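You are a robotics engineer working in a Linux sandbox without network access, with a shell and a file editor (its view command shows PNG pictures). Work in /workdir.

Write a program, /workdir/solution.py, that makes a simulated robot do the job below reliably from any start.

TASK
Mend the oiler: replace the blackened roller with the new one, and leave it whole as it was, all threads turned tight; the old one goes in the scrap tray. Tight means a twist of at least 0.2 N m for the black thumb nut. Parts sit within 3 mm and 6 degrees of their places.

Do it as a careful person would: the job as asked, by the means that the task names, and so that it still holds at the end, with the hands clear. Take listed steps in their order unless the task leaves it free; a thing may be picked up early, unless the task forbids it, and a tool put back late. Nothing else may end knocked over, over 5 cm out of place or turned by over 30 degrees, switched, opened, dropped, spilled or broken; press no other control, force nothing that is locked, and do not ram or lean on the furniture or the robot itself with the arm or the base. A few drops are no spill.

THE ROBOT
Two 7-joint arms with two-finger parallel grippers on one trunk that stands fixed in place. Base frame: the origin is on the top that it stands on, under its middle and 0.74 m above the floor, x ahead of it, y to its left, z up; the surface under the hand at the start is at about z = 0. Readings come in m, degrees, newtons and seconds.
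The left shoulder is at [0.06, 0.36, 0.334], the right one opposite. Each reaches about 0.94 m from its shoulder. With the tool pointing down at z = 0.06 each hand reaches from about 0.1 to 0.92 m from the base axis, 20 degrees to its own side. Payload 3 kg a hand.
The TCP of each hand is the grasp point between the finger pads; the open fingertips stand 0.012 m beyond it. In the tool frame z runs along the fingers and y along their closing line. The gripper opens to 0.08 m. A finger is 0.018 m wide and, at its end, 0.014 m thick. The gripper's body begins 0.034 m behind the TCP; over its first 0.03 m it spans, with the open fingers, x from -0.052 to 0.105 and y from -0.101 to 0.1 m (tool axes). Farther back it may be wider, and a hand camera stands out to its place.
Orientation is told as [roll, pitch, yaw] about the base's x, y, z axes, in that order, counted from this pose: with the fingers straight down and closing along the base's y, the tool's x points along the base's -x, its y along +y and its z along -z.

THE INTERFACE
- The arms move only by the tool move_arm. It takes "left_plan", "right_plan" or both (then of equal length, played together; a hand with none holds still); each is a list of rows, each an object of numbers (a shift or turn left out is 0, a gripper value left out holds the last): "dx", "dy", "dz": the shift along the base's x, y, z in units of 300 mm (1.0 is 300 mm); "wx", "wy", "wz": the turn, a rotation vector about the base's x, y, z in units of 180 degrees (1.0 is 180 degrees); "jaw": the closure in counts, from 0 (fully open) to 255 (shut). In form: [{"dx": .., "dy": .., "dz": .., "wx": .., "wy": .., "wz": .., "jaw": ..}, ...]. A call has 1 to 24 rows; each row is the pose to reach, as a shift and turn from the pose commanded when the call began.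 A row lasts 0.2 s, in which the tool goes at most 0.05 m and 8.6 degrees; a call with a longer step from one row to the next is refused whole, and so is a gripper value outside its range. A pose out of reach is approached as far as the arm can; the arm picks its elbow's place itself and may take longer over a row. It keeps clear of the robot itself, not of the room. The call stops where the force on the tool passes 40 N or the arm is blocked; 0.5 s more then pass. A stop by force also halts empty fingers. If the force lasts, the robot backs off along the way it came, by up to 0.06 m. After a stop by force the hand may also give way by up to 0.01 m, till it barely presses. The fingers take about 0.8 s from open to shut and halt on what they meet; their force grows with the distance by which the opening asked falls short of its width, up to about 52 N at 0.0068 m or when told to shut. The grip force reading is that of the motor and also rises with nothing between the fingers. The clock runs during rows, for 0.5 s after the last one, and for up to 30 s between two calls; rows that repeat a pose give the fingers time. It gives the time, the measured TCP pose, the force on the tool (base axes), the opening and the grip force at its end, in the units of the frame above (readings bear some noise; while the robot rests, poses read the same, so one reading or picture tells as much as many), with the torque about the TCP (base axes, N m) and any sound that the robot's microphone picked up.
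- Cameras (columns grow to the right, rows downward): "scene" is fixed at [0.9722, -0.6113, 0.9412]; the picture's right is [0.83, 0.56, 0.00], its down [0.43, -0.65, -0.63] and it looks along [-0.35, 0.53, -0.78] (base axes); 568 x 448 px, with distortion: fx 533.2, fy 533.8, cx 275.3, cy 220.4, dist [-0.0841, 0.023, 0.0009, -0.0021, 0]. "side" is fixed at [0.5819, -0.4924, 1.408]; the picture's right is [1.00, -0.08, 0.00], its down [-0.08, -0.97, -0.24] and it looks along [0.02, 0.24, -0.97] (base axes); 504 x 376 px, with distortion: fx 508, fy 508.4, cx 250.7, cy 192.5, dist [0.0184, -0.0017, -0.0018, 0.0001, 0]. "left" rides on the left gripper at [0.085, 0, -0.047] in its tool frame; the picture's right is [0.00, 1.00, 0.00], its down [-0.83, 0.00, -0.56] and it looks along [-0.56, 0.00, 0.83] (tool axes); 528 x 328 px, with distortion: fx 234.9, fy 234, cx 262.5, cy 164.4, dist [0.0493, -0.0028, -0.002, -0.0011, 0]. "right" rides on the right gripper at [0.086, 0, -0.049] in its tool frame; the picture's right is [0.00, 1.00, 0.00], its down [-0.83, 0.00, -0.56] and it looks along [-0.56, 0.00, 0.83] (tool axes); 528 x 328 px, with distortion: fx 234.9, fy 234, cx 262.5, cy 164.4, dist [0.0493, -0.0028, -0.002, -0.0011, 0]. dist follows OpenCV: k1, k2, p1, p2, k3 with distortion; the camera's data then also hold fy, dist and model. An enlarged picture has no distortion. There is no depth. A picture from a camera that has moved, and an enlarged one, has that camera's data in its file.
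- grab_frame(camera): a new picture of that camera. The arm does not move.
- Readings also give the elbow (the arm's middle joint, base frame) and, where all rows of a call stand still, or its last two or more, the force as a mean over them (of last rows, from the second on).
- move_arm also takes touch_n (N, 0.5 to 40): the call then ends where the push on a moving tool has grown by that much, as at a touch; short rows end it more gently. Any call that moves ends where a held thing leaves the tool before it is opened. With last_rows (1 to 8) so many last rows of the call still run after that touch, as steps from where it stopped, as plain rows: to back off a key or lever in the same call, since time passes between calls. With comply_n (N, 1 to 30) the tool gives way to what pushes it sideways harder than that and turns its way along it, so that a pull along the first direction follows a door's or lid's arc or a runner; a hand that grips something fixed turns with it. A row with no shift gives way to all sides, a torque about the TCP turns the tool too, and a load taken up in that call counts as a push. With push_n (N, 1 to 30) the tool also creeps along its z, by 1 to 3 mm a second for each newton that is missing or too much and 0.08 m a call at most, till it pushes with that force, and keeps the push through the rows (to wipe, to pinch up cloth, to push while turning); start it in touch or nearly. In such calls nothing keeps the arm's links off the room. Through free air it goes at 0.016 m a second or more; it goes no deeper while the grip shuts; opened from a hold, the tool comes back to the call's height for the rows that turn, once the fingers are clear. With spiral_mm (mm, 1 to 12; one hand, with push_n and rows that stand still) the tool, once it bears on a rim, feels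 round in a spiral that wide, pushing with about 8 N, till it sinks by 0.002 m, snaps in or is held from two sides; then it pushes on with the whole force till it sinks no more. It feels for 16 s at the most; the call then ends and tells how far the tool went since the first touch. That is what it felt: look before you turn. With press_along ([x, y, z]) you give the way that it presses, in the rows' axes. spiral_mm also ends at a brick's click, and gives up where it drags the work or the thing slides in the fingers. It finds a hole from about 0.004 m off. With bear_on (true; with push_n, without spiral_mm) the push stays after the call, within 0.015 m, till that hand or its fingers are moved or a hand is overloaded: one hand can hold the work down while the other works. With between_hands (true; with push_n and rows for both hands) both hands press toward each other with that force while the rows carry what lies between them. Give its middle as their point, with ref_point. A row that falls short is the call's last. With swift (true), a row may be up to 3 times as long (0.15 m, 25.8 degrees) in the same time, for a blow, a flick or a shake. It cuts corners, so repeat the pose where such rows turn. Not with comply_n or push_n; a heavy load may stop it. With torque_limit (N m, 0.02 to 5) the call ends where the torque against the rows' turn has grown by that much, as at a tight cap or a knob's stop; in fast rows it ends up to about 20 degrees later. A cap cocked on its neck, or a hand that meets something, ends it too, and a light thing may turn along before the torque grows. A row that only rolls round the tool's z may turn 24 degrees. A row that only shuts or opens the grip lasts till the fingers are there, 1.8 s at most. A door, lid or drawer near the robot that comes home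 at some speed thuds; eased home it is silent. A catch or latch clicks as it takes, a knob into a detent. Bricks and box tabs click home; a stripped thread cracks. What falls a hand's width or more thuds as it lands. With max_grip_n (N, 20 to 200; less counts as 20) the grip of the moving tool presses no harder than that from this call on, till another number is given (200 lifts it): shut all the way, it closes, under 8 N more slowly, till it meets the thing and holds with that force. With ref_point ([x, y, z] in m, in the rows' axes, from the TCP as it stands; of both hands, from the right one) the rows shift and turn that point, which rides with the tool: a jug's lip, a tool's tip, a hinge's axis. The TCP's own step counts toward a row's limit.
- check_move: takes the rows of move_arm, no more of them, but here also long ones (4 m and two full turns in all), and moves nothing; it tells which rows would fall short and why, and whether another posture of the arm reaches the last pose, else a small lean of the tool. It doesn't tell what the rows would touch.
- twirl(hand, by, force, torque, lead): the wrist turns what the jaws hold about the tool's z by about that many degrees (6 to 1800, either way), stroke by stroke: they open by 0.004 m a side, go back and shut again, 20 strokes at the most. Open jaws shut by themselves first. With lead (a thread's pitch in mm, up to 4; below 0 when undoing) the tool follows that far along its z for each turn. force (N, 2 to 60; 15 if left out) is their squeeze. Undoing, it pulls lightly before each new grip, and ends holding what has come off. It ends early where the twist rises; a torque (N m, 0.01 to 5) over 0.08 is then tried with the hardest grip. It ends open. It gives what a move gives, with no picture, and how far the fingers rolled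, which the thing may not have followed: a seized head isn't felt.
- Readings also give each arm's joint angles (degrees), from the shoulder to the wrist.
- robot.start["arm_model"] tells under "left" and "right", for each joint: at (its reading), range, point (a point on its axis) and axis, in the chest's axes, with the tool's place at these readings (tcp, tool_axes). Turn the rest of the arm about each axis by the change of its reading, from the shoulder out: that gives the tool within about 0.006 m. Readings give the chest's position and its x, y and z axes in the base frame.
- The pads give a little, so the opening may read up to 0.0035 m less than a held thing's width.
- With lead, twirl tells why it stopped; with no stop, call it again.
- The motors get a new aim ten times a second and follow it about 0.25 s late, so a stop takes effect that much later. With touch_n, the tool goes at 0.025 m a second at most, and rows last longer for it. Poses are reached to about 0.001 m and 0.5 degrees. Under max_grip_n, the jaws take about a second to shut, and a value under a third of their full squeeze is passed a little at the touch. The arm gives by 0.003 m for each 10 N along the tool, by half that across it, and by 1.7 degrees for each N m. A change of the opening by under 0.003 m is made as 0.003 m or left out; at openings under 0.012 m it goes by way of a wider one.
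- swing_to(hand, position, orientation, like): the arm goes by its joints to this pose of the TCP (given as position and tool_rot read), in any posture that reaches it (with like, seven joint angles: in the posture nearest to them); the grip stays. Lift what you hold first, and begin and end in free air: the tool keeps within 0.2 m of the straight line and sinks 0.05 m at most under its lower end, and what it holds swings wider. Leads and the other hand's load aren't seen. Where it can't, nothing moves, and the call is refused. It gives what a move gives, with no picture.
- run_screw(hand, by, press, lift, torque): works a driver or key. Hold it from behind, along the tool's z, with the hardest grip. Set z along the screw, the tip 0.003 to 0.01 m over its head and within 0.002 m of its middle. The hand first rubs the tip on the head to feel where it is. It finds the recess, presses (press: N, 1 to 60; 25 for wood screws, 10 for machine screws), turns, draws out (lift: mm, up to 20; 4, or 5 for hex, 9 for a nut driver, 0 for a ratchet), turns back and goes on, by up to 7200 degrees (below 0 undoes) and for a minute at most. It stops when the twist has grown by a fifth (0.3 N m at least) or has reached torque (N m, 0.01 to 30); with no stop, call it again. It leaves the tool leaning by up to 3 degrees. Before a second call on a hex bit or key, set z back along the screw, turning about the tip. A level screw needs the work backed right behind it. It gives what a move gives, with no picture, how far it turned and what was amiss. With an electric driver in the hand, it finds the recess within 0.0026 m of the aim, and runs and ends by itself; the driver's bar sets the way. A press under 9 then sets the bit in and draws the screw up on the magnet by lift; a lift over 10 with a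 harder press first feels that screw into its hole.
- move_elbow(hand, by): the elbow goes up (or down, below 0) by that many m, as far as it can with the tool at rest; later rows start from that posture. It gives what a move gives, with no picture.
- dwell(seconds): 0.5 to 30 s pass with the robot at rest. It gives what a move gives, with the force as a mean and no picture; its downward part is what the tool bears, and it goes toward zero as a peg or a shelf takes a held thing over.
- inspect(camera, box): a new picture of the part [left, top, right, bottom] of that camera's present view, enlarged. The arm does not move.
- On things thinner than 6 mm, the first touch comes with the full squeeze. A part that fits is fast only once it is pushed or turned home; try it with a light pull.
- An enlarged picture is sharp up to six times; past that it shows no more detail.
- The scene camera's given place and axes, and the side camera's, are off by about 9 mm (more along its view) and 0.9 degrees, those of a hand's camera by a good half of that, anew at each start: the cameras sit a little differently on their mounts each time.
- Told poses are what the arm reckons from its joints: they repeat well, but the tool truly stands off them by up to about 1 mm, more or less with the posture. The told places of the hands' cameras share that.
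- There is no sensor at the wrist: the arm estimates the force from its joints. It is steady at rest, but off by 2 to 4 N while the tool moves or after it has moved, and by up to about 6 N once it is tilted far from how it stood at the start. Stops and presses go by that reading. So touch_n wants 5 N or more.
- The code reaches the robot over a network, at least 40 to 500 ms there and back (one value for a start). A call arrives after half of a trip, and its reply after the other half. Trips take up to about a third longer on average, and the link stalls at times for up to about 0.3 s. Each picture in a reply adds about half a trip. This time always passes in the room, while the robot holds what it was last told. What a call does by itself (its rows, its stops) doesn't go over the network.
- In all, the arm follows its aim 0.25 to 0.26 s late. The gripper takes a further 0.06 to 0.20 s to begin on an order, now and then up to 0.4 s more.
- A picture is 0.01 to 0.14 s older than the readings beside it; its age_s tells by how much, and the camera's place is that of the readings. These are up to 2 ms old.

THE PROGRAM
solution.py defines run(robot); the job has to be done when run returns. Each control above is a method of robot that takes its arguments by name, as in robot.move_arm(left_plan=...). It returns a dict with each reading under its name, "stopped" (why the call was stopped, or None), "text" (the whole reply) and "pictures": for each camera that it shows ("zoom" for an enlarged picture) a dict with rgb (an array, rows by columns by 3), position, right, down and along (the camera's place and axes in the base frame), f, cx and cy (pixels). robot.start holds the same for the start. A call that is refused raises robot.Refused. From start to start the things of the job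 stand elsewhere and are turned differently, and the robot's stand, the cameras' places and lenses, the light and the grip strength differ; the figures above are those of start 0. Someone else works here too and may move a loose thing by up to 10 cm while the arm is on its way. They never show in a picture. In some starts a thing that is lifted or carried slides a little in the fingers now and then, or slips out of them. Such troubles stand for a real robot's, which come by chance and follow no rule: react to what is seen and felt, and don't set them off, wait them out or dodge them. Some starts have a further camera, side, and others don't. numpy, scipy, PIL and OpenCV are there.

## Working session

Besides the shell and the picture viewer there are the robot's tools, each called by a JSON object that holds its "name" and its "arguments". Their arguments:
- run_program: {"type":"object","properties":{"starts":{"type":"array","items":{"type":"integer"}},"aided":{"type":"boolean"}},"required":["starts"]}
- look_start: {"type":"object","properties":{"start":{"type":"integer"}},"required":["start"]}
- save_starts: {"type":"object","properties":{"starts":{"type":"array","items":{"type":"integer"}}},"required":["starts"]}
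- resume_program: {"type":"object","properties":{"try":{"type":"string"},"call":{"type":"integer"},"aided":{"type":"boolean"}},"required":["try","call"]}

Start 0 reads:
clock: 0.0
left_position: [0.5621, 0.0982, 0.4027]
left_tool_rot: [0.0, 0.1, 0.0]
left_ft_force: [0.0, 0.0, 0.0]
left_ft_torque: [0.0, 0.0, 0.0]
left_opening: 0.08
left_finger_force: 0.1
left_joint angles: [23.3, 1.0, 4.2, 106.8, -0.1, 72.3, 27.6]
left_elbow: [0.1379, 0.3198, 0.6489]
right_position: [0.5544, -0.3956, 0.3146]
right_tool_rot: [0.0, 0.0, 0.0]
right_ft_force: [0.0, 0.1, -0.3]
right_ft_torque: [0.02, 0.0, -0.01]
right_opening: 0.08
right_finger_force: 0.2
right_joint angles: [-4.9, -7.7, 0.7, 130.2, 0.1, 57.5, -4.2]
right_elbow: [0.0991, -0.362, 0.658]
chest position: [0.0, -0.0001, 0.334]
chest axes: [[1.0, 0.0, 0.0], [0.0, 1.0, 0.0], [0.0, 0.0, 1.0]]
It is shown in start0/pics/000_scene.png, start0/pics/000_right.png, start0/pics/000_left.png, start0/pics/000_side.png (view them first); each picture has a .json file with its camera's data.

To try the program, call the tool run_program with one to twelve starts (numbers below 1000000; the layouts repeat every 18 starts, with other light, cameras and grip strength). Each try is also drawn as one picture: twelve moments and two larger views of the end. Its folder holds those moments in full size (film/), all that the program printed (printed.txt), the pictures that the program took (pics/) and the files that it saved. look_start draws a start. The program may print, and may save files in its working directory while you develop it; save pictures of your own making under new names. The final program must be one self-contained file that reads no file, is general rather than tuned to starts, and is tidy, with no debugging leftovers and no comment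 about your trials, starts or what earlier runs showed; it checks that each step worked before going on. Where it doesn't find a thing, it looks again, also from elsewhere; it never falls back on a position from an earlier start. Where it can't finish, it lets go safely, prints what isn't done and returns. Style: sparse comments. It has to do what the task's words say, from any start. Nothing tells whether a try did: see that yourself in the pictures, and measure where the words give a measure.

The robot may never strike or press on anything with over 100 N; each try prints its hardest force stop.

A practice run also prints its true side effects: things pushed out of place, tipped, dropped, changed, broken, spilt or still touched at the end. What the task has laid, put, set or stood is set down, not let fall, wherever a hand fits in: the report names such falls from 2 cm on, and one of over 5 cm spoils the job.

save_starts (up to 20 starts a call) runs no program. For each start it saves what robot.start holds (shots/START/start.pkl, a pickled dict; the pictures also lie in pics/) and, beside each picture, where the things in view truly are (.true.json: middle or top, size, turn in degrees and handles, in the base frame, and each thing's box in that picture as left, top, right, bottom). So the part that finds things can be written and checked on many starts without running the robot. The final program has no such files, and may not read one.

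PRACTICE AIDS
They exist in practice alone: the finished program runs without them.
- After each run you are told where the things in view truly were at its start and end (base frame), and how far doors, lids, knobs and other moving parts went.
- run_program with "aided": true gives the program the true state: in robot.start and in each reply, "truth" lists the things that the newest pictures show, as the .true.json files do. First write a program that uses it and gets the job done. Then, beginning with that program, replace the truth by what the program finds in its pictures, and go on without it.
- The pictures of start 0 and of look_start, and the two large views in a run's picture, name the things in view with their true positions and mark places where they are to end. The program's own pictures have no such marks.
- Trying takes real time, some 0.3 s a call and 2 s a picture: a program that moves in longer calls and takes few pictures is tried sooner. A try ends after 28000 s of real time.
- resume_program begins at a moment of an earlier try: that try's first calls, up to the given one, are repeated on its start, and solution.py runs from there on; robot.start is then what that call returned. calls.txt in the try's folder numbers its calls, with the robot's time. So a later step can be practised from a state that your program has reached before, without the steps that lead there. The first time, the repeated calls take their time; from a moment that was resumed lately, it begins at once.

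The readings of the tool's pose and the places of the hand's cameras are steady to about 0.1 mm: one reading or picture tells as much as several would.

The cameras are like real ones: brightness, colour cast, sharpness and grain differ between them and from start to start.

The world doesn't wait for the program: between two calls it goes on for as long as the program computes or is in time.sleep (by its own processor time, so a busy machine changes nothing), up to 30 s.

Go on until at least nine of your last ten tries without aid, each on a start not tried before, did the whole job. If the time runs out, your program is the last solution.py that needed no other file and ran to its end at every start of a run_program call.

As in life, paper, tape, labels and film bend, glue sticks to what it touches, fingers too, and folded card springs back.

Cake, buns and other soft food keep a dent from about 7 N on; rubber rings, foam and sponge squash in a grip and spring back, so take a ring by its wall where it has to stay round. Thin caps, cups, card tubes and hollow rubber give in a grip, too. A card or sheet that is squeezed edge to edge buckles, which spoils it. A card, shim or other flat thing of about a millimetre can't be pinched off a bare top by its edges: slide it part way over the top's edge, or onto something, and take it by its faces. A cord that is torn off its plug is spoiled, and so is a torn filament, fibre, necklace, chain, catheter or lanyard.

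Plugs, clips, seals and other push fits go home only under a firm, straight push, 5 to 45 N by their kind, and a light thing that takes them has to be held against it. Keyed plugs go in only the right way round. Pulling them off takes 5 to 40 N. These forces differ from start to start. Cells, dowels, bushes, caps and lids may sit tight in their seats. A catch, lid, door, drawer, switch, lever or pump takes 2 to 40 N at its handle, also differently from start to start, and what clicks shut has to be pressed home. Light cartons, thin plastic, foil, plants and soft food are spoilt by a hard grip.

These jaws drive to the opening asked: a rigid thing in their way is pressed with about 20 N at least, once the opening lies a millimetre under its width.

```bash
cd /workdir; ls -laR . | head -50; cat start0/pics/*.json; nproc; free -g
```

```text
.:
total 16
drwxr-xr-x  4 agent agent 4096 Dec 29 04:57 .
drwxr-xr-x 22 root  root  4096 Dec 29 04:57 ..
drwxr-xr-x  2 agent agent 4096 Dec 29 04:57 pics
drwxr-xr-x  3 agent agent 4096 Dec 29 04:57 start0

./pics:
total 8
drwxr-xr-x 2 agent agent 4096 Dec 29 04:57 .
drwxr-xr-x 4 agent agent 4096 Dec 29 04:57 ..

./start0:
total 12
drwxr-xr-x 3 agent agent 4096 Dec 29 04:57 .
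drwxr-xr-x 4 agent agent 4096 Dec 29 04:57 ..
drwxr-xr-x 2 agent agent 4096 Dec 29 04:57 pics

./start0/pics:
total 1164
drwxr-xr-x 2 agent agent   4096 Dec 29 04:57 .
drwxr-xr-x 3 agent agent   4096 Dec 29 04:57 ..
-rw-r--r-- 1 agent agent    275 Jan  1  1970 000_left.json
-rw-r--r-- 1 agent agent 234662 Jan  1  1970 000_left.png
-rw-r--r-- 1 agent agent    274 Jan  1  1970 000_right.json
-rw-r--r-- 1 agent agent 228019 Jan  1  1970 000_right.png
-rw-r--r-- 1 agent agent    274 Jan  1  1970 000_scene.json
-rw-r--r-- 1 agent agent 420214 Jan  1  1970 000_scene.png
-rw-r--r-- 1 agent agent    277 Jan  1  1970 000_side.json
-rw-r--r-- 1 agent agent 276366 Jan  1  1970 000_side.png
{"position": [0.4777, 0.0988, 0.4503], "right": [0.0005, 1.0, -0.0003], "down": [0.8276, -0.0003, 0.5612], "along": [0.5612, -0.0005, -0.8276], "f": 234.9, "cx": 262.5, "cy": 164.4, "fy": 234.0, "dist": [0.0493, -0.0028, -0.002, -0.0011, 0], "model": "radial", "age_s": 0.04}{"position": [0.4684, -0.396, 0.364], "right": [0.0003, 1.0, -0.0005], "down": [0.8269, 0.0001, 0.5624], "along": [0.5624, -0.0006, -0.8269], "f": 234.9, "cx": 262.5, "cy": 164.4, "fy": 234.0, "dist": [0.0493, -0.0028, -0.002, -0.0011, 0], "model": "radial", "age_s": 0.049}{"position": [0.9722, -0.6113, 0.9412], "right": [0.8318, 0.555, 0.0], "down": [0.4304, -0.645, -0.6315], "along": [-0.3505, 0.5253, -0.7754], "f": 533.2, "cx": 275.3, "cy": 220.4, "fy": 533.8, "dist": [-0.0841, 0.023, 0.0009, -0.0021, 0], "model": "radial", "age_s": 0.046}{"position": [0.5819, -0.4924, 1.408], "right": [0.9969, -0.0781, 0.0], "down": [-0.0758, -0.9688, -0.2361], "along": [0.0184, 0.2354, -0.9717], "f": 508.0, "cx": 250.7, "cy": 192.5, "fy": 508.4, "dist": [0.0184, -0.0017, -0.0018, 0.0001, 0], "model": "radial", "age_s": 0.055}2
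               total        used        free      shared  buff/cache   available
Mem:               3           0           3           0           0           3
Swap:              0           0           0
```

View /workdir/start0/pics/000_scene.png

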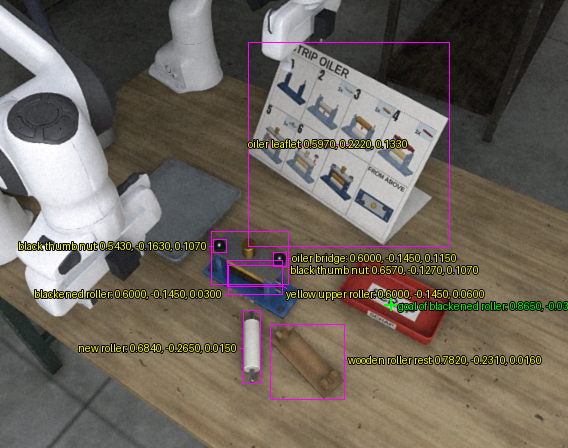

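View /workdir/start0/pics/000_right.png

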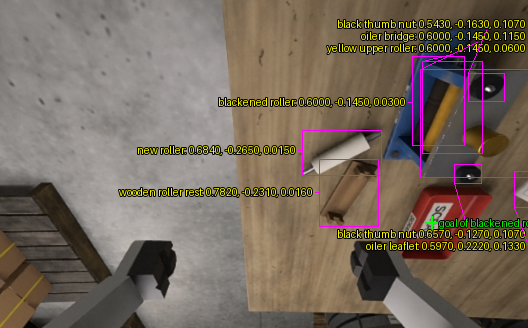

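View /workdir/start0/pics/000_left.png

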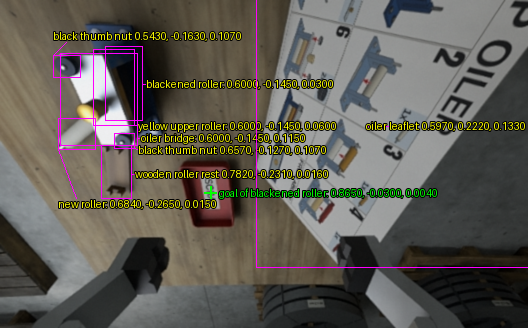

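View /workdir/start0/pics/000_side.png

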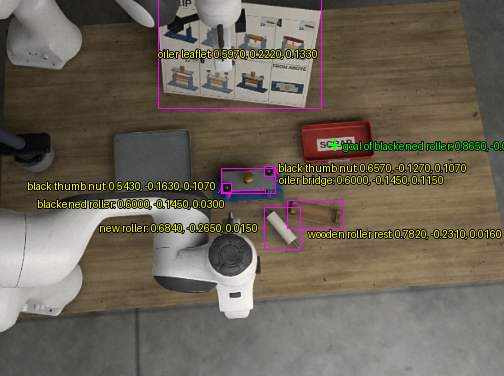

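{"name": "save_starts", "arguments": {"starts": [0,1,2,3,4,5,6,7,8,9,10,11,12,13,14,15,16,17]}}

```text
shots/0: start.pkl, pics/000_scene.true.json, pics/000_right.true.json, pics/000_left.true.json, pics/000_side.true.json
shots/1: start.pkl, pics/000_scene.true.json, pics/000_right.true.json, pics/000_left.true.json, pics/000_side.true.json
shots/2: start.pkl, pics/000_scene.true.json, pics/000_right.true.json, pics/000_left.true.json, pics/000_side.true.json
shots/3: start.pkl, pics/000_scene.true.json, pics/000_right.true.json, pics/000_left.true.json, pics/000_side.true.json
shots/4: start.pkl, pics/000_scene.true.json, pics/000_right.true.json, pics/000_left.true.json, pics/000_side.true.json
shots/5: start.pkl, pics/000_scene.true.json, pics/000_right.true.json, pics/000_left.true.json, pics/000_side.true.json
shots/6: start.pkl, pics/000_scene.true.json, pics/000_right.true.json, pics/000_left.true.json, pics/000_side.true.json
shots/7: start.pkl, pics/000_scene.true.json, pics/000_right.true.json, pics/000_left.true.json, pics/000_side.true.json
shots/8: start.pkl, pics/000_scene.true.json, pics/000_right.true.json, pics/000_left.true.json, pics/000_side.true.json
shots/9: start.pkl, pics/000_scene.true.json, pics/000_right.true.json, pics/000_left.true.json, pics/000_side.true.json
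shots/10: start.pkl, pics/000_scene.true.json, pics/000_right.true.json, pics/000_left.true.json, pics/000_side.true.json
shots/11: start.pkl, pics/000_scene.true.json, pics/000_right.true.json, pics/000_left.true.json, pics/000_side.true.json
shots/12: start.pkl, pics/000_scene.true.json, pics/000_right.true.json, pics/000_left.true.json, pics/000_side.true.json
shots/13: start.pkl, pics/000_scene.true.json, pics/000_right.true.json, pics/000_left.true.json, pics/000_side.true.json
shots/14: start.pkl, pics/000_scene.true.json, pics/000_right.true.json, pics/000_left.true.json, pics/000_side.true.json
shots/15: start.pkl, pics/000_scene.true.json, pics/000_right.true.json, pics/000_left.true.json, pics/000_side.true.json
shots/16: start.pkl, pics/000_scene.true.json, pics/000_right.true.json, pics/000_left.true.json, pics/000_side.true.json
shots/17: start.pkl, pics/000_scene.true.json, pics/000_right.true.json, pics/000_left.true.json, pics/000_side.true.json
```

```bash
cd /workdir; ls -R shots/0; cat shots/0/pics/000_scene.true.json; echo; python3 -c "
import pickle
d=pickle.load(open('shots/0/start.pkl','rb'))
for k,v in d.items():
    if k=='pictures':
        for c,p in v.items(): print(c,{a:(b.shape if a=='rgb' else b) for a,b in p.items()})
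    else: print(k,repr(v))
"; python3 -c "import cv2,scipy,numpy,sys;print(cv2.__version__,scipy.__version__,numpy.__version__,sys.version)"; pip list 2>/dev/null
```

```text
shots/0:
pics
start.pkl

shots/0/pics:
000_left.json
000_left.png
000_left.true.json
000_right.json
000_right.png
000_right.true.json
000_scene.json
000_scene.png
000_scene.true.json
000_side.json
000_side.png
000_side.true.json
{"time_s": 0.0, "things": [{"name": "new roller", "centre": [0.684, -0.265, 0.015], "size": [0.144, 0.03, 0.03], "yaw": -55.0, "tilt": 0, "foot_top_z": [0.0, 0.03], "box": [243, 310, 260, 383]}, {"name": "yellow upper roller", "centre": [0.6, -0.145, 0.06], "size": [0.144, 0.03, 0.03], "yaw": 0.0, "tilt": 0, "foot_top_z": [0.045, 0.075], "box": [227, 260, 282, 286]}, {"name": "oiler bridge", "centre": [0.6, -0.145, 0.115], "size": [0.14, 0.056, 0.046], "yaw": 0.0, "tilt": 0, "foot_top_z": [0.092, 0.138], "box": [211, 231, 288, 284]}, {"name": "black thumb nut", "centre": [0.543, -0.163, 0.107], "size": [0.025, 0.025, 0.014], "yaw": 0.0, "tilt": 0, "foot_top_z": [0.1, 0.114], "box": [213, 239, 226, 252]}, {"name": "black thumb nut", "centre": [0.657, -0.127, 0.107], "size": [0.025, 0.025, 0.014], "yaw": 0.0, "tilt": 0, "foot_top_z": [0.1, 0.114], "box": [273, 252, 286, 266]}, {"name": "blackened roller", "centre": [0.6, -0.145, 0.03], "size": [0.144, 0.03, 0.03], "yaw": 0.0, "tilt": 0, "foot_top_z": [0.015, 0.045], "box": [228, 265, 282, 294]}, {"name": "scrap tray", "top": [0.865, -0.03, 0.004], "size": [0.184, 0.094], "yaw": 0.0}, {"name": "oiler leaflet", "centre": [0.597, 0.222, 0.133], "size": [0.42, 0.193, 0.265], "yaw": -11.0, "tilt": 0, "foot_top_z": [0.0, 0.265], "box": [248, 42, 449, 246]}, {"name": "wooden roller rest", "centre": [0.782, -0.231, 0.016], "size": [0.15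, 0.05, 0.032], "yaw": -16.0, "tilt": 0, "foot_top_z": [0.0, 0.032], "box": [270, 324, 344, 399]}]}
stopped None
text 'clock: 0.0\nleft_position: [0.5621, 0.0982, 0.4027]\nleft_tool_rot: [0.0, 0.1, 0.0]\nleft_ft_force: [0.0, 0.0, 0.0]\nleft_ft_torque: [0.0, 0.0, 0.0]\nleft_opening: 0.08\nleft_finger_force: 0.1\nleft_joint angles: [23.3, 1.0, 4.2, 106.8, -0.1, 72.3, 27.6]\nleft_elbow: [0.1379, 0.3198, 0.6489]\nright_position: [0.5544, -0.3956, 0.3146]\nright_tool_rot: [0.0, 0.0, 0.0]\nright_ft_force: [0.0, 0.1, -0.3]\nright_ft_torque: [0.02, 0.0, -0.01]\nright_opening: 0.08\nright_finger_force: 0.2\nright_joint angles: [-4.9, -7.7, 0.7, 130.2, 0.1, 57.5, -4.2]\nright_elbow: [0.0991, -0.362, 0.658]\nchest position: [0.0, -0.0001, 0.334]\nchest axes: [[1.0, 0.0, 0.0], [0.0, 1.0, 0.0], [0.0, 0.0, 1.0]]'
clock 0.0
left_position [0.5621, 0.0982, 0.4027]
left_tool_rot [0.0, 0.1, 0.0]
left_ft_force [0.0, 0.0, 0.0]
left_ft_torque [0.0, 0.0, 0.0]
left_opening 0.08
left_finger_force 0.1
left_joint angles [23.3, 1.0, 4.2, 106.8, -0.1, 72.3, 27.6]
left_elbow [0.1379, 0.3198, 0.6489]
right_position [0.5544, -0.3956, 0.3146]
right_tool_rot [0.0, 0.0, 0.0]
right_ft_force [0.0, 0.1, -0.3]
right_ft_torque [0.02, 0.0, -0.01]
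right_opening 0.08
right_finger_force 0.2
right_joint angles [-4.9, -7.7, 0.7, 130.2, 0.1, 57.5, -4.2]
right_elbow [0.0991, -0.362, 0.658]
chest position [0.0, -0.0001, 0.334]
chest axes [[1.0, 0.0, 0.0], [0.0, 1.0, 0.0], [0.0, 0.0, 1.0]]
scene {'position': array([ 0.9722, -0.6113,  0.9412]), 'right': array([0.8318, 0.555 , 0.    ]), 'down': array([ 0.4304, -0.645 , -0.6315]), 'along': array([-0.3505,  0.5253, -0.7754]), 'f': 533.2, 'cx': 275.3, 'cy': 220.4, 'fy': 533.8, 'dist': array([-0.0841,  0.023 ,  0.0009, -0.0021,  0.    ]), 'model': 'radial', 'age_s': 0.046, 'rgb': (448, 568, 3)}
right {'position': array([ 0.4684, -0.396 ,  0.364 ]), 'right': array([ 3.e-04,  1.e+00, -5.e-04]), 'down': array([8.269e-01, 1.000e-04, 5.624e-01]), 'along': array([ 5.624e-01, -6.000e-04, -8.269e-01]), 'f': 234.9, 'cx': 262.5, 'cy': 164.4, 'fy': 234.0, 'dist': array([ 0.0493, -0.0028, -0.002 , -0.0011,  0.    ]), 'model': 'radial', 'age_s': 0.049, 'rgb': (328, 528, 3)}
left {'position': array([0.4777, 0.0988, 0.4503]), 'right': array([ 5.e-04,  1.e+00, -3.e-04]), 'down': array([ 8.276e-01, -3.000e-04,  5.612e-01]), 'along': array([ 5.612e-01, -5.000e-04, -8.276e-01]), 'f': 234.9, 'cx': 262.5, 'cy': 164.4, 'fy': 234.0, 'dist': array([ 0.0493, -0.0028, -0.002 , -0.0011,  0.    ]), 'model': 'radial', 'age_s': 0.04, 'rgb': (328, 528, 3)}
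side {'position': array([ 0.5819, -0.4924,  1.408 ]), 'right': array([ 0.9969, -0.0781,  0.    ]), 'down': array([-0.0758, -0.9688, -0.2361]), 'along': array([ 0.0184,  0.2354, -0.9717]), 'f': 508.0, 'cx': 250.7, 'cy': 192.5, 'fy': 508.4, 'dist': array([ 0.0184, -0.0017, -0.0018,  0.0001,  0.    ]), 'model': 'radial', 'age_s': 0.055, 'rgb': (376, 504, 3)}
arm_model {'left': {'at': [23.31, 0.97, 4.24, 106.82, -0.07, 72.27, 27.57], 'range': [[-164.0, 164.0], [-99.0, 99.0], [-164.0, 164.0], [6.0, 174.0], [-164.0, 164.0], [-33.0, 179.0], [-209.0, 119.0]], 'point': [[0.06, 0.36, 0.0], [0.06, 0.36, 0.0], [0.0649, 0.3579, 0.316], [0.138, 0.3197, 0.3146], [0.4845, 0.1389, 0.2758], [0.4845, 0.1389, 0.2758], [0.5624, 0.0982, 0.1688]], 'axis': [[0.0, 0.0, -1.0], [0.3957, 0.9184, 0.0], [-0.0156, 0.0067, -0.9999], [0.4626, 0.8866, -0.0013], [-0.844, 0.4408, 0.3055], [0.4629, 0.8864, -0.0001], [0.0009, -0.0004, 1.0]], 'slides': [False, False, False, False, False, False, False], 'tcp': [0.5624, 0.0982, 0.0688], 'tool_axes': [[-1.0, 0.0, 0.0009], [0.0, 1.0, 0.0004], [-0.0009, 0.0004, -1.0]]}, 'right': {'at': [-4.86, -7.73, 0.71, 130.18, 0.11, 57.54, -4.23], 'range': [[-164.0, 164.0], [-99.0, 99.0], [-164.0, 164.0], [6.0, 174.0], [-164.0, 164.0], [-33.0, 179.0], [-209.0, 119.0]], 'point': [[0.06, -0.36, 0.0], [0.06, -0.36, 0.0], [0.0176, -0.3564, 0.3132], [0.0992, -0.3623, 0.3243], [0.4665, -0.3892, 0.1879], [0.4665, -0.3892, 0.1879], [0.5543, -0.3956, 0.0809]], 'axis': [[0.0, 0.0, 1.0], [0.0846, 0.9964, 0.0], [-0.1341, 0.0114, 0.9909], [0.0723, 0.9974, -0.0017], [0.8416, -0.0619, -0.5365], [0.0734, 0.9973, 0.0], [0.0003, 0.0, -1.0]], 'slides': [False, False, False, False, False, False, False], 'tcp': [0.5543, -0.3956, -0.0191], 'tool_axes': [[-1.0, -0.0003, -0.0003], [-0.0003, 1.0, 0.0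], [0.0003, 0.0, -1.0]]}}
4.12.0 1.16.1 2.3.5 3.13.15 (main, Aug  5 2026, 12:25:43) [GCC 15.3.0]
```

```bash
cd /workdir; python3 -c "
import json,glob,pickle
import numpy as np, cv2
ims=[]
for s in range(18):
    d=pickle.load(open(f'shots/{s}/start.pkl','rb'))
    print('==',s,list(d['pictures']),d['left_position'],d['left_tool_rot'],d['right_position'],d['right_tool_rot'],d['chest position'],d['pictures']['scene']['position'],d['pictures']['scene']['rgb'].shape,d['pictures']['left']['rgb'].shape,d['pictures']['left']['f'])
    th={}
    for f in glob.glob(f'shots/{s}/pics/*.true.json'):
        for t in json.load(open(f))['things']:
            th[(t['name'],tuple(t.get('centre',t.get('top'))))]=t
    for k in sorted(th):
        t=th[k];print('   ',k,t['size'],t['yaw'])
    ims.append(cv2.resize(d['pictures']['scene']['rgb'],(568,448))[:,:,::-1])
for j in range(3):
    cv2.imwrite(f'/tmp/m{j}.png',np.vstack([np.hstack(ims[6*j:6*j+3]),np.hstack(ims[6*j+3:6*j+6])]))
"
```

```text
== 0 ['scene', 'right', 'left', 'side'] [0.5621, 0.0982, 0.4027] [0.0, 0.1, 0.0] [0.5544, -0.3956, 0.3146] [0.0, 0.0, 0.0] [0.0, -0.0001, 0.334] [ 0.9722 -0.6113  0.9412] (448, 568, 3) (328, 528, 3) 234.9
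    ('black thumb nut', (0.543, -0.163, 0.107)) [0.025, 0.025, 0.014] 0.0
    ('black thumb nut', (0.657, -0.127, 0.107)) [0.025, 0.025, 0.014] 0.0
    ('blackened roller', (0.6, -0.145, 0.03)) [0.144, 0.03, 0.03] 0.0
    ('new roller', (0.684, -0.265, 0.015)) [0.144, 0.03, 0.03] -55.0
    ('oiler bridge', (0.6, -0.145, 0.115)) [0.14, 0.056, 0.046] 0.0
    ('oiler leaflet', (0.597, 0.222, 0.133)) [0.42, 0.193, 0.265] -11.0
    ('scrap tray', (0.865, -0.03, 0.004)) [0.184, 0.094] 0.0
    ('wooden roller rest', (0.782, -0.231, 0.016)) [0.15, 0.05, 0.032] -16.0
    ('yellow upper roller', (0.6, -0.145, 0.06)) [0.144, 0.03, 0.03] 0.0
== 1 ['scene', 'right', 'left', 'side'] [0.4517, 0.3228, 0.3476] [0.1, 0.0, -0.1] [0.6166, -0.0342, 0.3259] [0.0, 0.0, 0.0] [0.0001, 0.0002, 0.3338] [1.0779 0.5243 0.6814] (448, 568, 3) (328, 528, 3) 234.9
    ('black thumb nut', (0.543, 0.127, 0.107)) [0.025, 0.025, 0.014] 180.0
    ('black thumb nut', (0.657, 0.163, 0.107)) [0.025, 0.025, 0.014] 180.0
    ('blackened roller', (0.6, 0.145, 0.03)) [0.144, 0.03, 0.03] 180.0
    ('grey parts tray', (0.865, 0.075, 0.008)) [0.22, 0.24, 0.016] 180.0
    ('new roller', (0.371, 0.229, 0.015)) [0.144, 0.03, 0.03] -165.0
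    ('oiler bridge', (0.6, 0.145, 0.115)) [0.14, 0.056, 0.046] 180.0
    ('oiler leaflet', (0.517, -0.231, 0.133)) [0.42, 0.193, 0.265] 174.0
    ('red wick bar', (0.6, 0.145, 0.082)) [0.132, 0.024, 0.015] 180.0
    ('scrap tray', (0.335, 0.03, 0.004)) [0.184, 0.094] 180.0
    ('scrap tray', (0.335, 0.03, 0.015)) [0.2, 0.11, 0.03] 180.0
    ('wooden roller rest', (0.36, 0.16, 0.016)) [0.15, 0.05, 0.032] 180.0
    ('yellow upper roller', (0.6, 0.145, 0.06)) [0.144, 0.03, 0.03] 180.0
== 2 ['scene', 'right', 'left', 'side'] [0.5964, 0.1117, 0.3856] [0.0, 0.0, -0.1] [0.4634, -0.3605, 0.3291] [-0.1, 0.1, 0.0] [-0.0, -0.0001, 0.334] [ 1.3702 -0.3724  0.6243] (448, 568, 3) (328, 528, 3) 234.9
    ('black thumb nut', (0.443, -0.163, 0.107)) [0.025, 0.025, 0.014] 0.0
    ('black thumb nut', (0.557, -0.127, 0.107)) [0.025, 0.025, 0.014] 0.0
    ('blackened roller', (0.5, -0.145, 0.03)) [0.144, 0.03, 0.03] 0.0
    ('new roller', (0.607, -0.323, 0.015)) [0.144, 0.03, 0.03] 15.0
    ('oiler bridge', (0.5, -0.145, 0.115)) [0.14, 0.056, 0.046] 0.0
    ('oiler leaflet', (0.595, 0.244, 0.133)) [0.42, 0.193, 0.265] 13.0
    ('red wick bar', (0.5, -0.145, 0.082)) [0.132, 0.024, 0.015] 0.0
    ('scrap tray', (0.765, -0.03, 0.004)) [0.184, 0.094] 0.0
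    ('scrap tray', (0.765, -0.03, 0.015)) [0.2, 0.11, 0.03] 0.0
    ('wooden roller rest', (0.696, -0.276, 0.016)) [0.15, 0.05, 0.032] -4.0
    ('yellow upper roller', (0.5, -0.145, 0.06)) [0.144, 0.03, 0.03] 0.0
== 3 ['scene', 'right', 'left', 'side'] [0.4262, 0.4037, 0.366] [-0.1, 0.1, 0.0] [0.5475, -0.042, 0.3528] [0.0, 0.0, 0.0] [-0.0001, 0.0001, 0.3339] [1.1927 0.6624 1.1434] (448, 568, 3) (328, 528, 3) 234.9
    ('black thumb nut', (0.543, 0.127, 0.107)) [0.025, 0.025, 0.014] -180.0
    ('black thumb nut', (0.657, 0.163, 0.107)) [0.025, 0.025, 0.014] -180.0
    ('blackened roller', (0.6, 0.145, 0.03)) [0.144, 0.03, 0.03] -180.0
    ('new roller', (0.351, 0.293, 0.015)) [0.144, 0.03, 0.03] 75.0
    ('oiler bridge', (0.6, 0.145, 0.115)) [0.14, 0.056, 0.046] 180.0
    ('oiler leaflet', (0.608, -0.196, 0.133)) [0.42, 0.193, 0.265] 170.0
    ('red wick bar', (0.6, 0.145, 0.082)) [0.132, 0.024, 0.015] -180.0
    ('scrap tray', (0.419, 0.05, 0.004)) [0.184, 0.094] -178.0
    ('scrap tray', (0.419, 0.05, 0.015)) [0.2, 0.11, 0.03] -178.0
    ('wooden roller rest', (0.447, 0.318, 0.016)) [0.15, 0.05, 0.032] -150.0
    ('yellow upper roller', (0.6, 0.145, 0.06)) [0.144, 0.03, 0.03] -180.0
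== 4 ['scene', 'right', 'left', 'side'] [0.6435, 0.1195, 0.3902] [0.0, 0.0, 0.0] [0.5578, -0.4129, 0.3065] [0.0, 0.0, 0.0] [-0.0001, -0.0001, 0.3342] [ 1.0503 -0.5653  0.8783] (448, 568, 3) (328, 528, 3) 234.9
    ('black thumb nut', (0.543, -0.163, 0.107)) [0.025, 0.025, 0.014] 0.0
    ('black thumb nut', (0.657, -0.127, 0.107)) [0.025, 0.025, 0.014] 0.0
    ('blackened roller', (0.6, -0.145, 0.03)) [0.144, 0.03, 0.03] 0.0
    ('new roller', (0.56, -0.07, 0.015)) [0.144, 0.03, 0.03] -165.0
    ('oiler bridge', (0.6, -0.145, 0.115)) [0.14, 0.056, 0.046] 0.0
    ('oiler leaflet', (0.475, 0.226, 0.133)) [0.42, 0.193, 0.265] -10.0
    ('scrap tray', (0.865, -0.03, 0.004)) [0.184, 0.094] 0.0
    ('yellow upper roller', (0.6, -0.145, 0.06)) [0.144, 0.03, 0.03] 0.0
== 5 ['scene', 'right', 'left', 'side'] [0.6223, 0.1055, 0.3242] [0.0, 0.0, -0.1] [0.484, -0.4437, 0.3123] [0.0, 0.1, 0.0] [0.0001, -0.0, 0.334] [ 1.1668 -0.5844  0.697 ] (448, 568, 3) (328, 528, 3) 234.9
    ('black thumb nut', (0.443, -0.163, 0.107)) [0.025, 0.025, 0.014] 0.0
    ('black thumb nut', (0.557, -0.127, 0.107)) [0.025, 0.025, 0.014] 0.0
    ('blackened roller', (0.5, -0.145, 0.03)) [0.144, 0.03, 0.03] 0.0
    ('new roller', (0.641, -0.248, 0.015)) [0.144, 0.03, 0.03] 148.0
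    ('oiler bridge', (0.5, -0.145, 0.115)) [0.14, 0.056, 0.046] 0.0
    ('oiler leaflet', (0.395, 0.24, 0.133)) [0.42, 0.193, 0.265] 9.0
    ('red wick bar', (0.5, -0.145, 0.082)) [0.132, 0.024, 0.015] 0.0
    ('scrap tray', (0.765, -0.03, 0.004)) [0.184, 0.094] 0.0
    ('scrap tray', (0.765, -0.03, 0.015)) [0.2, 0.11, 0.03] 0.0
    ('wooden roller rest', (0.74, -0.16, 0.016)) [0.15, 0.05, 0.032] 0.0
    ('yellow upper roller', (0.5, -0.145, 0.06)) [0.144, 0.03, 0.03] 0.0
== 6 ['scene', 'right', 'left', 'side'] [0.6199, 0.1382, 0.3633] [0.0, 0.0, 0.0] [0.4194, -0.3739, 0.3407] [-0.2, 0.0, 0.2] [0.0, -0.0001, 0.3341] [ 1.1372 -0.6114  0.69  ] (448, 568, 3) (328, 528, 3) 234.9
    ('black thumb nut', (0.443, -0.163, 0.107)) [0.025, 0.025, 0.014] 0.0
    ('black thumb nut', (0.557, -0.127, 0.107)) [0.025, 0.025, 0.014] 0.0
    ('blackened roller', (0.5, -0.145, 0.03)) [0.144, 0.03, 0.03] 0.0
    ('new roller', (0.582, -0.203, 0.015)) [0.144, 0.03, 0.03] 5.0
    ('oiler bridge', (0.5, -0.145, 0.115)) [0.14, 0.056, 0.046] 0.0
    ('oiler leaflet', (0.505, 0.209, 0.133)) [0.42, 0.193, 0.265] -4.0
    ('red wick bar', (0.5, -0.145, 0.082)) [0.132, 0.024, 0.015] 0.0
    ('scrap tray', (0.765, -0.03, 0.004)) [0.184, 0.094] 0.0
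    ('scrap tray', (0.765, -0.03, 0.015)) [0.2, 0.11, 0.03] 0.0
    ('yellow upper roller', (0.5, -0.145, 0.06)) [0.144, 0.03, 0.03] 0.0
== 7 ['scene', 'right', 'left', 'side'] [0.5322, 0.0489, 0.3086] [0.0, 0.0, 0.0] [0.4657, -0.2808, 0.3122] [0.0, 0.1, 0.0] [0.0003, 0.0001, 0.334] [ 1.2784 -0.5397  0.6637] (448, 568, 3) (328, 528, 3) 234.9
    ('black thumb nut', (0.543, -0.163, 0.107)) [0.025, 0.025, 0.014] 0.0
    ('black thumb nut', (0.657, -0.127, 0.107)) [0.025, 0.025, 0.014] 0.0
    ('blackened roller', (0.6, -0.145, 0.03)) [0.144, 0.03, 0.03] 0.0
    ('grey parts tray', (0.335, -0.075, 0.008)) [0.22, 0.24, 0.016] 0.0
    ('new roller', (0.677, -0.231, 0.015)) [0.144, 0.03, 0.03] -145.0
    ('oiler bridge', (0.6, -0.145, 0.115)) [0.14, 0.056, 0.046] 0.0
    ('oiler leaflet', (0.662, 0.199, 0.133)) [0.42, 0.193, 0.265] 10.0
    ('red wick bar', (0.6, -0.145, 0.082)) [0.132, 0.024, 0.015] 0.0
    ('scrap tray', (0.865, -0.03, 0.004)) [0.184, 0.094] 0.0
    ('yellow upper roller', (0.6, -0.145, 0.06)) [0.144, 0.03, 0.03] 0.0
== 8 ['scene', 'right', 'left', 'side'] [0.6333, 0.1459, 0.3354] [0.0, 0.0, 0.0] [0.433, -0.313, 0.3613] [0.0, 0.1, 0.0] [0.0002, -0.0002, 0.334] [-0.2246 -0.7612  0.8156] (448, 568, 3) (328, 528, 3) 234.9
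    ('black thumb nut', (0.493, -0.163, 0.107)) [0.025, 0.025, 0.014] 0.0
    ('black thumb nut', (0.607, -0.127, 0.107)) [0.025, 0.025, 0.014] 0.0
    ('blackened roller', (0.55, -0.145, 0.03)) [0.144, 0.03, 0.03] 0.0
    ('new roller', (0.581, -0.211, 0.015)) [0.144, 0.03, 0.03] -11.0
    ('oiler bridge', (0.55, -0.145, 0.115)) [0.14, 0.056, 0.046] 0.0
    ('oiler leaflet', (0.465, 0.169, 0.133)) [0.42, 0.193, 0.265] 0.0
    ('scrap tray', (0.815, -0.03, 0.004)) [0.184, 0.094] 0.0
    ('scrap tray', (0.815, -0.03, 0.015)) [0.2, 0.11, 0.03] 0.0
    ('yellow upper roller', (0.55, -0.145, 0.06)) [0.144, 0.03, 0.03] 0.0
== 9 ['scene', 'right', 'left', 'side'] [0.5547, 0.0762, 0.3619] [0.0, 0.0, 0.0] [0.3956, -0.3378, 0.3151] [0.0, -0.1, -0.1] [0.0, -0.0001, 0.334] [ 1.1853 -0.4659  0.6746] (448, 568, 3) (328, 528, 3) 234.9
    ('black thumb nut', (0.443, -0.163, 0.107)) [0.025, 0.025, 0.014] 0.0
    ('black thumb nut', (0.557, -0.127, 0.107)) [0.025, 0.025, 0.014] 0.0
    ('blackened roller', (0.5, -0.145, 0.03)) [0.144, 0.03, 0.03] 0.0
    ('grey parts tray', (0.235, -0.075, 0.008)) [0.22, 0.24, 0.016] 0.0
    ('new roller', (0.575, -0.063, 0.015)) [0.144, 0.03, 0.03] 143.0
    ('oiler bridge', (0.5, -0.145, 0.115)) [0.14, 0.056, 0.046] 0.0
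    ('oiler leaflet', (0.518, 0.227, 0.133)) [0.42, 0.193, 0.265] 11.0
    ('red wick bar', (0.5, -0.145, 0.082)) [0.132, 0.024, 0.015] 0.0
    ('scrap tray', (0.765, -0.03, 0.004)) [0.184, 0.094] 0.0
    ('scrap tray', (0.765, -0.03, 0.015)) [0.2, 0.11, 0.03] 0.0
    ('yellow upper roller', (0.5, -0.145, 0.06)) [0.144, 0.03, 0.03] 0.0
== 10 ['scene', 'right', 'left', 'side'] [0.5843, 0.1396, 0.3956] [0.0, 0.0, 0.0] [0.5321, -0.3491, 0.3445] [0.1, 0.0, 0.0] [-0.0, 0.0001, 0.334] [ 1.6462 -0.5992  0.5524] (448, 568, 3) (328, 528, 3) 234.9
    ('black thumb nut', (0.443, -0.163, 0.107)) [0.025, 0.025, 0.014] 0.0
    ('black thumb nut', (0.557, -0.127, 0.107)) [0.025, 0.025, 0.014] 0.0
    ('blackened roller', (0.5, -0.145, 0.03)) [0.144, 0.03, 0.03] 0.0
    ('new roller', (0.608, -0.248, 0.015)) [0.144, 0.03, 0.03] -175.0
    ('oiler bridge', (0.5, -0.145, 0.115)) [0.14, 0.056, 0.046] 0.0
    ('oiler leaflet', (0.422, 0.22, 0.133)) [0.42, 0.193, 0.265] 14.0
    ('red wick bar', (0.5, -0.145, 0.082)) [0.132, 0.024, 0.015] 0.0
    ('scrap tray', (0.765, -0.03, 0.004)) [0.184, 0.094] 0.0
    ('wooden roller rest', (0.74, -0.16, 0.016)) [0.15, 0.05, 0.032] 0.0
    ('yellow upper roller', (0.5, -0.145, 0.06)) [0.144, 0.03, 0.03] 0.0
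== 11 ['scene', 'right', 'left', 'side'] [0.5289, 0.0955, 0.3122] [-0.1, 0.1, 0.1] [0.4728, -0.3645, 0.3175] [-0.1, 0.0, 0.0] [0.0002, -0.0, 0.3338] [ 1.1291 -0.6062  0.6456] (448, 568, 3) (328, 528, 3) 234.9
    ('black thumb nut', (0.393, -0.163, 0.107)) [0.025, 0.025, 0.014] 0.0
    ('black thumb nut', (0.507, -0.127, 0.107)) [0.025, 0.025, 0.014] 0.0
    ('blackened roller', (0.45, -0.145, 0.03)) [0.144, 0.03, 0.03] 0.0
    ('new roller', (0.727, -0.219, 0.015)) [0.144, 0.03, 0.03] 24.0
    ('oiler bridge', (0.45, -0.145, 0.115)) [0.14, 0.056, 0.046] 0.0
    ('oiler leaflet', (0.333, 0.175, 0.133)) [0.42, 0.193, 0.265] 2.0
    ('red wick bar', (0.45, -0.145, 0.082)) [0.132, 0.024, 0.015] 0.0
    ('scrap tray', (0.715, -0.03, 0.004)) [0.184, 0.094] 0.0
    ('scrap tray', (0.715, -0.03, 0.015)) [0.2, 0.11, 0.03] 0.0
    ('wooden roller rest', (0.722, -0.153, 0.016)) [0.15, 0.05, 0.032] -3.0
    ('yellow upper roller', (0.45, -0.145, 0.06)) [0.144, 0.03, 0.03] 0.0
== 12 ['scene', 'right', 'left', 'side'] [0.48, 0.072, 0.3738] [0.0, 0.0, 0.0] [0.4346, -0.3239, 0.4029] [0.0, 0.0, 0.0] [-0.0, -0.0001, 0.3338] [ 1.205  -0.7305  0.7127] (448, 568, 3) (328, 528, 3) 234.9
    ('black thumb nut', (0.543, -0.163, 0.107)) [0.025, 0.025, 0.014] 0.0
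    ('black thumb nut', (0.657, -0.127, 0.107)) [0.025, 0.025, 0.014] 0.0
    ('blackened roller', (0.6, -0.145, 0.03)) [0.144, 0.03, 0.03] 0.0
    ('grey parts tray', (0.335, -0.075, 0.008)) [0.22, 0.24, 0.016] 0.0
    ('new roller', (0.818, -0.334, 0.015)) [0.144, 0.03, 0.03] -119.0
    ('oiler bridge', (0.6, -0.145, 0.115)) [0.14, 0.056, 0.046] 0.0
    ('oiler leaflet', (0.672, 0.222, 0.133)) [0.42, 0.193, 0.265] -20.0
    ('scrap tray', (0.865, -0.03, 0.004)) [0.184, 0.094] 0.0
    ('yellow upper roller', (0.6, -0.145, 0.06)) [0.144, 0.03, 0.03] 0.0
== 13 ['scene', 'right', 'left', 'side'] [0.577, 0.1321, 0.3629] [0.0, -0.1, 0.0] [0.4829, -0.3861, 0.3033] [0.0, 0.0, -0.1] [0.0, -0.0001, 0.3341] [ 1.3142 -0.4705  0.6344] (448, 568, 3) (328, 528, 3) 234.9
    ('black thumb nut', (0.543, -0.163, 0.107)) [0.025, 0.025, 0.014] 0.0
    ('black thumb nut', (0.657, -0.127, 0.107)) [0.025, 0.025, 0.014] 0.0
    ('blackened roller', (0.6, -0.145, 0.03)) [0.144, 0.03, 0.03] 0.0
    ('new roller', (0.632, -0.064, 0.015)) [0.144, 0.03, 0.03] 31.0
    ('oiler bridge', (0.6, -0.145, 0.115)) [0.14, 0.056, 0.046] 0.0
    ('oiler leaflet', (0.674, 0.2, 0.133)) [0.42, 0.193, 0.265] -1.0
    ('red wick bar', (0.6, -0.145, 0.082)) [0.132, 0.024, 0.015] 0.0
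    ('scrap tray', (0.865, -0.03, 0.004)) [0.184, 0.094] 0.0
    ('yellow upper roller', (0.6, -0.145, 0.06)) [0.144, 0.03, 0.03] 0.0
== 14 ['scene', 'right', 'left', 'side'] [0.4421, 0.4963, 0.3315] [0.0, 0.0, 0.0] [0.6076, -0.0184, 0.394] [0.0, 0.0, 0.0] [0.0, -0.0001, 0.334] [1.0449 0.8237 1.1487] (448, 568, 3) (328, 528, 3) 234.9
    ('black thumb nut', (0.477, 0.207, 0.107)) [0.025, 0.025, 0.014] 90.0
    ('black thumb nut', (0.513, 0.093, 0.107)) [0.025, 0.025, 0.014] 90.0
    ('blackened roller', (0.495, 0.15, 0.03)) [0.144, 0.03, 0.03] 90.0
    ('grey parts tray', (0.425, -0.115, 0.008)) [0.22, 0.24, 0.016] 90.0
    ('new roller', (0.578, 0.226, 0.015)) [0.144, 0.03, 0.03] -126.0
    ('oiler bridge', (0.495, 0.15, 0.115)) [0.14, 0.056, 0.046] 90.0
    ('red wick bar', (0.495, 0.15, 0.082)) [0.132, 0.024, 0.015] 90.0
    ('scrap tray', (0.38, 0.415, 0.004)) [0.184, 0.094] 90.0
    ('scrap tray', (0.38, 0.415, 0.015)) [0.2, 0.11, 0.03] 90.0
    ('wooden roller rest', (0.51, 0.39, 0.016)) [0.15, 0.05, 0.032] 90.0
    ('yellow upper roller', (0.495, 0.15, 0.06)) [0.144, 0.03, 0.03] 90.0
== 15 ['scene', 'right', 'left', 'side'] [0.6425, 0.1436, 0.3764] [0.0, 0.0, -0.1] [0.4599, -0.3151, 0.356] [0.0, 0.0, 0.0] [0.0001, -0.0001, 0.334] [ 1.4021 -0.7409  0.9346] (448, 568, 3) (328, 528, 3) 234.9
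    ('black thumb nut', (0.543, -0.163, 0.107)) [0.025, 0.025, 0.014] 0.0
    ('black thumb nut', (0.657, -0.127, 0.107)) [0.025, 0.025, 0.014] 0.0
    ('blackened roller', (0.6, -0.145, 0.03)) [0.144, 0.03, 0.03] 0.0
    ('grey parts tray', (0.335, -0.075, 0.008)) [0.22, 0.24, 0.016] 0.0
    ('new roller', (0.619, -0.24, 0.015)) [0.144, 0.03, 0.03] -37.0
    ('oiler bridge', (0.6, -0.145, 0.115)) [0.14, 0.056, 0.046] 0.0
    ('oiler leaflet', (0.657, 0.238, 0.133)) [0.42, 0.193, 0.265] 4.0
    ('red wick bar', (0.6, -0.145, 0.082)) [0.132, 0.024, 0.015] 0.0
    ('scrap tray', (0.798, -0.058, 0.004)) [0.184, 0.094] -175.0
    ('scrap tray', (0.798, -0.058, 0.015)) [0.2, 0.11, 0.03] -175.0
    ('yellow upper roller', (0.6, -0.145, 0.06)) [0.144, 0.03, 0.03] 0.0
== 16 ['scene', 'right', 'left', 'side'] [0.5933, 0.1411, 0.3738] [0.0, 0.0, -0.1] [0.4981, -0.3476, 0.3837] [-0.1, 0.1, 0.1] [0.0, 0.0001, 0.334] [ 1.3955 -0.8843  0.7925] (448, 568, 3) (328, 528, 3) 234.9
    ('black thumb nut', (0.443, -0.163, 0.107)) [0.025, 0.025, 0.014] 0.0
    ('black thumb nut', (0.557, -0.127, 0.107)) [0.025, 0.025, 0.014] 0.0
    ('blackened roller', (0.5, -0.145, 0.03)) [0.144, 0.03, 0.03] 0.0
    ('new roller', (0.606, -0.243, 0.015)) [0.144, 0.03, 0.03] -17.0
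    ('oiler bridge', (0.5, -0.145, 0.115)) [0.14, 0.056, 0.046] 0.0
    ('oiler leaflet', (0.517, 0.198, 0.133)) [0.42, 0.193, 0.265] -8.0
    ('scrap tray', (0.765, -0.03, 0.004)) [0.184, 0.094] 0.0
    ('scrap tray', (0.765, -0.03, 0.015)) [0.2, 0.11, 0.03] 0.0
    ('yellow upper roller', (0.5, -0.145, 0.06)) [0.144, 0.03, 0.03] 0.0
== 17 ['scene', 'right', 'left', 'side'] [0.5572, 0.0523, 0.3036] [0.0, 0.1, 0.0] [0.4174, -0.3677, 0.3096] [-0.1, 0.1, 0.0] [0.0001, -0.0, 0.3339] [ 1.0797 -0.7335  0.6788] (448, 568, 3) (328, 528, 3) 234.9
    ('black thumb nut', (0.443, -0.163, 0.107)) [0.025, 0.025, 0.014] 0.0
    ('black thumb nut', (0.557, -0.127, 0.107)) [0.025, 0.025, 0.014] 0.0
    ('blackened roller', (0.5, -0.145, 0.03)) [0.144, 0.03, 0.03] 0.0
    ('new roller', (0.774, -0.366, 0.015)) [0.144, 0.03, 0.03] -148.0
    ('oiler bridge', (0.5, -0.145, 0.115)) [0.14, 0.056, 0.046] 0.0
    ('oiler leaflet', (0.487, 0.228, 0.133)) [0.42, 0.193, 0.265] -17.0
    ('scrap tray', (0.765, -0.03, 0.004)) [0.184, 0.094] 0.0
    ('scrap tray', (0.765, -0.03, 0.015)) [0.2, 0.11, 0.03] 0.0
    ('wooden roller rest', (0.722, -0.216, 0.016)) [0.15, 0.05, 0.032] -3.0
    ('yellow upper roller', (0.5, -0.145, 0.06)) [0.144, 0.03, 0.03] 0.0
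```

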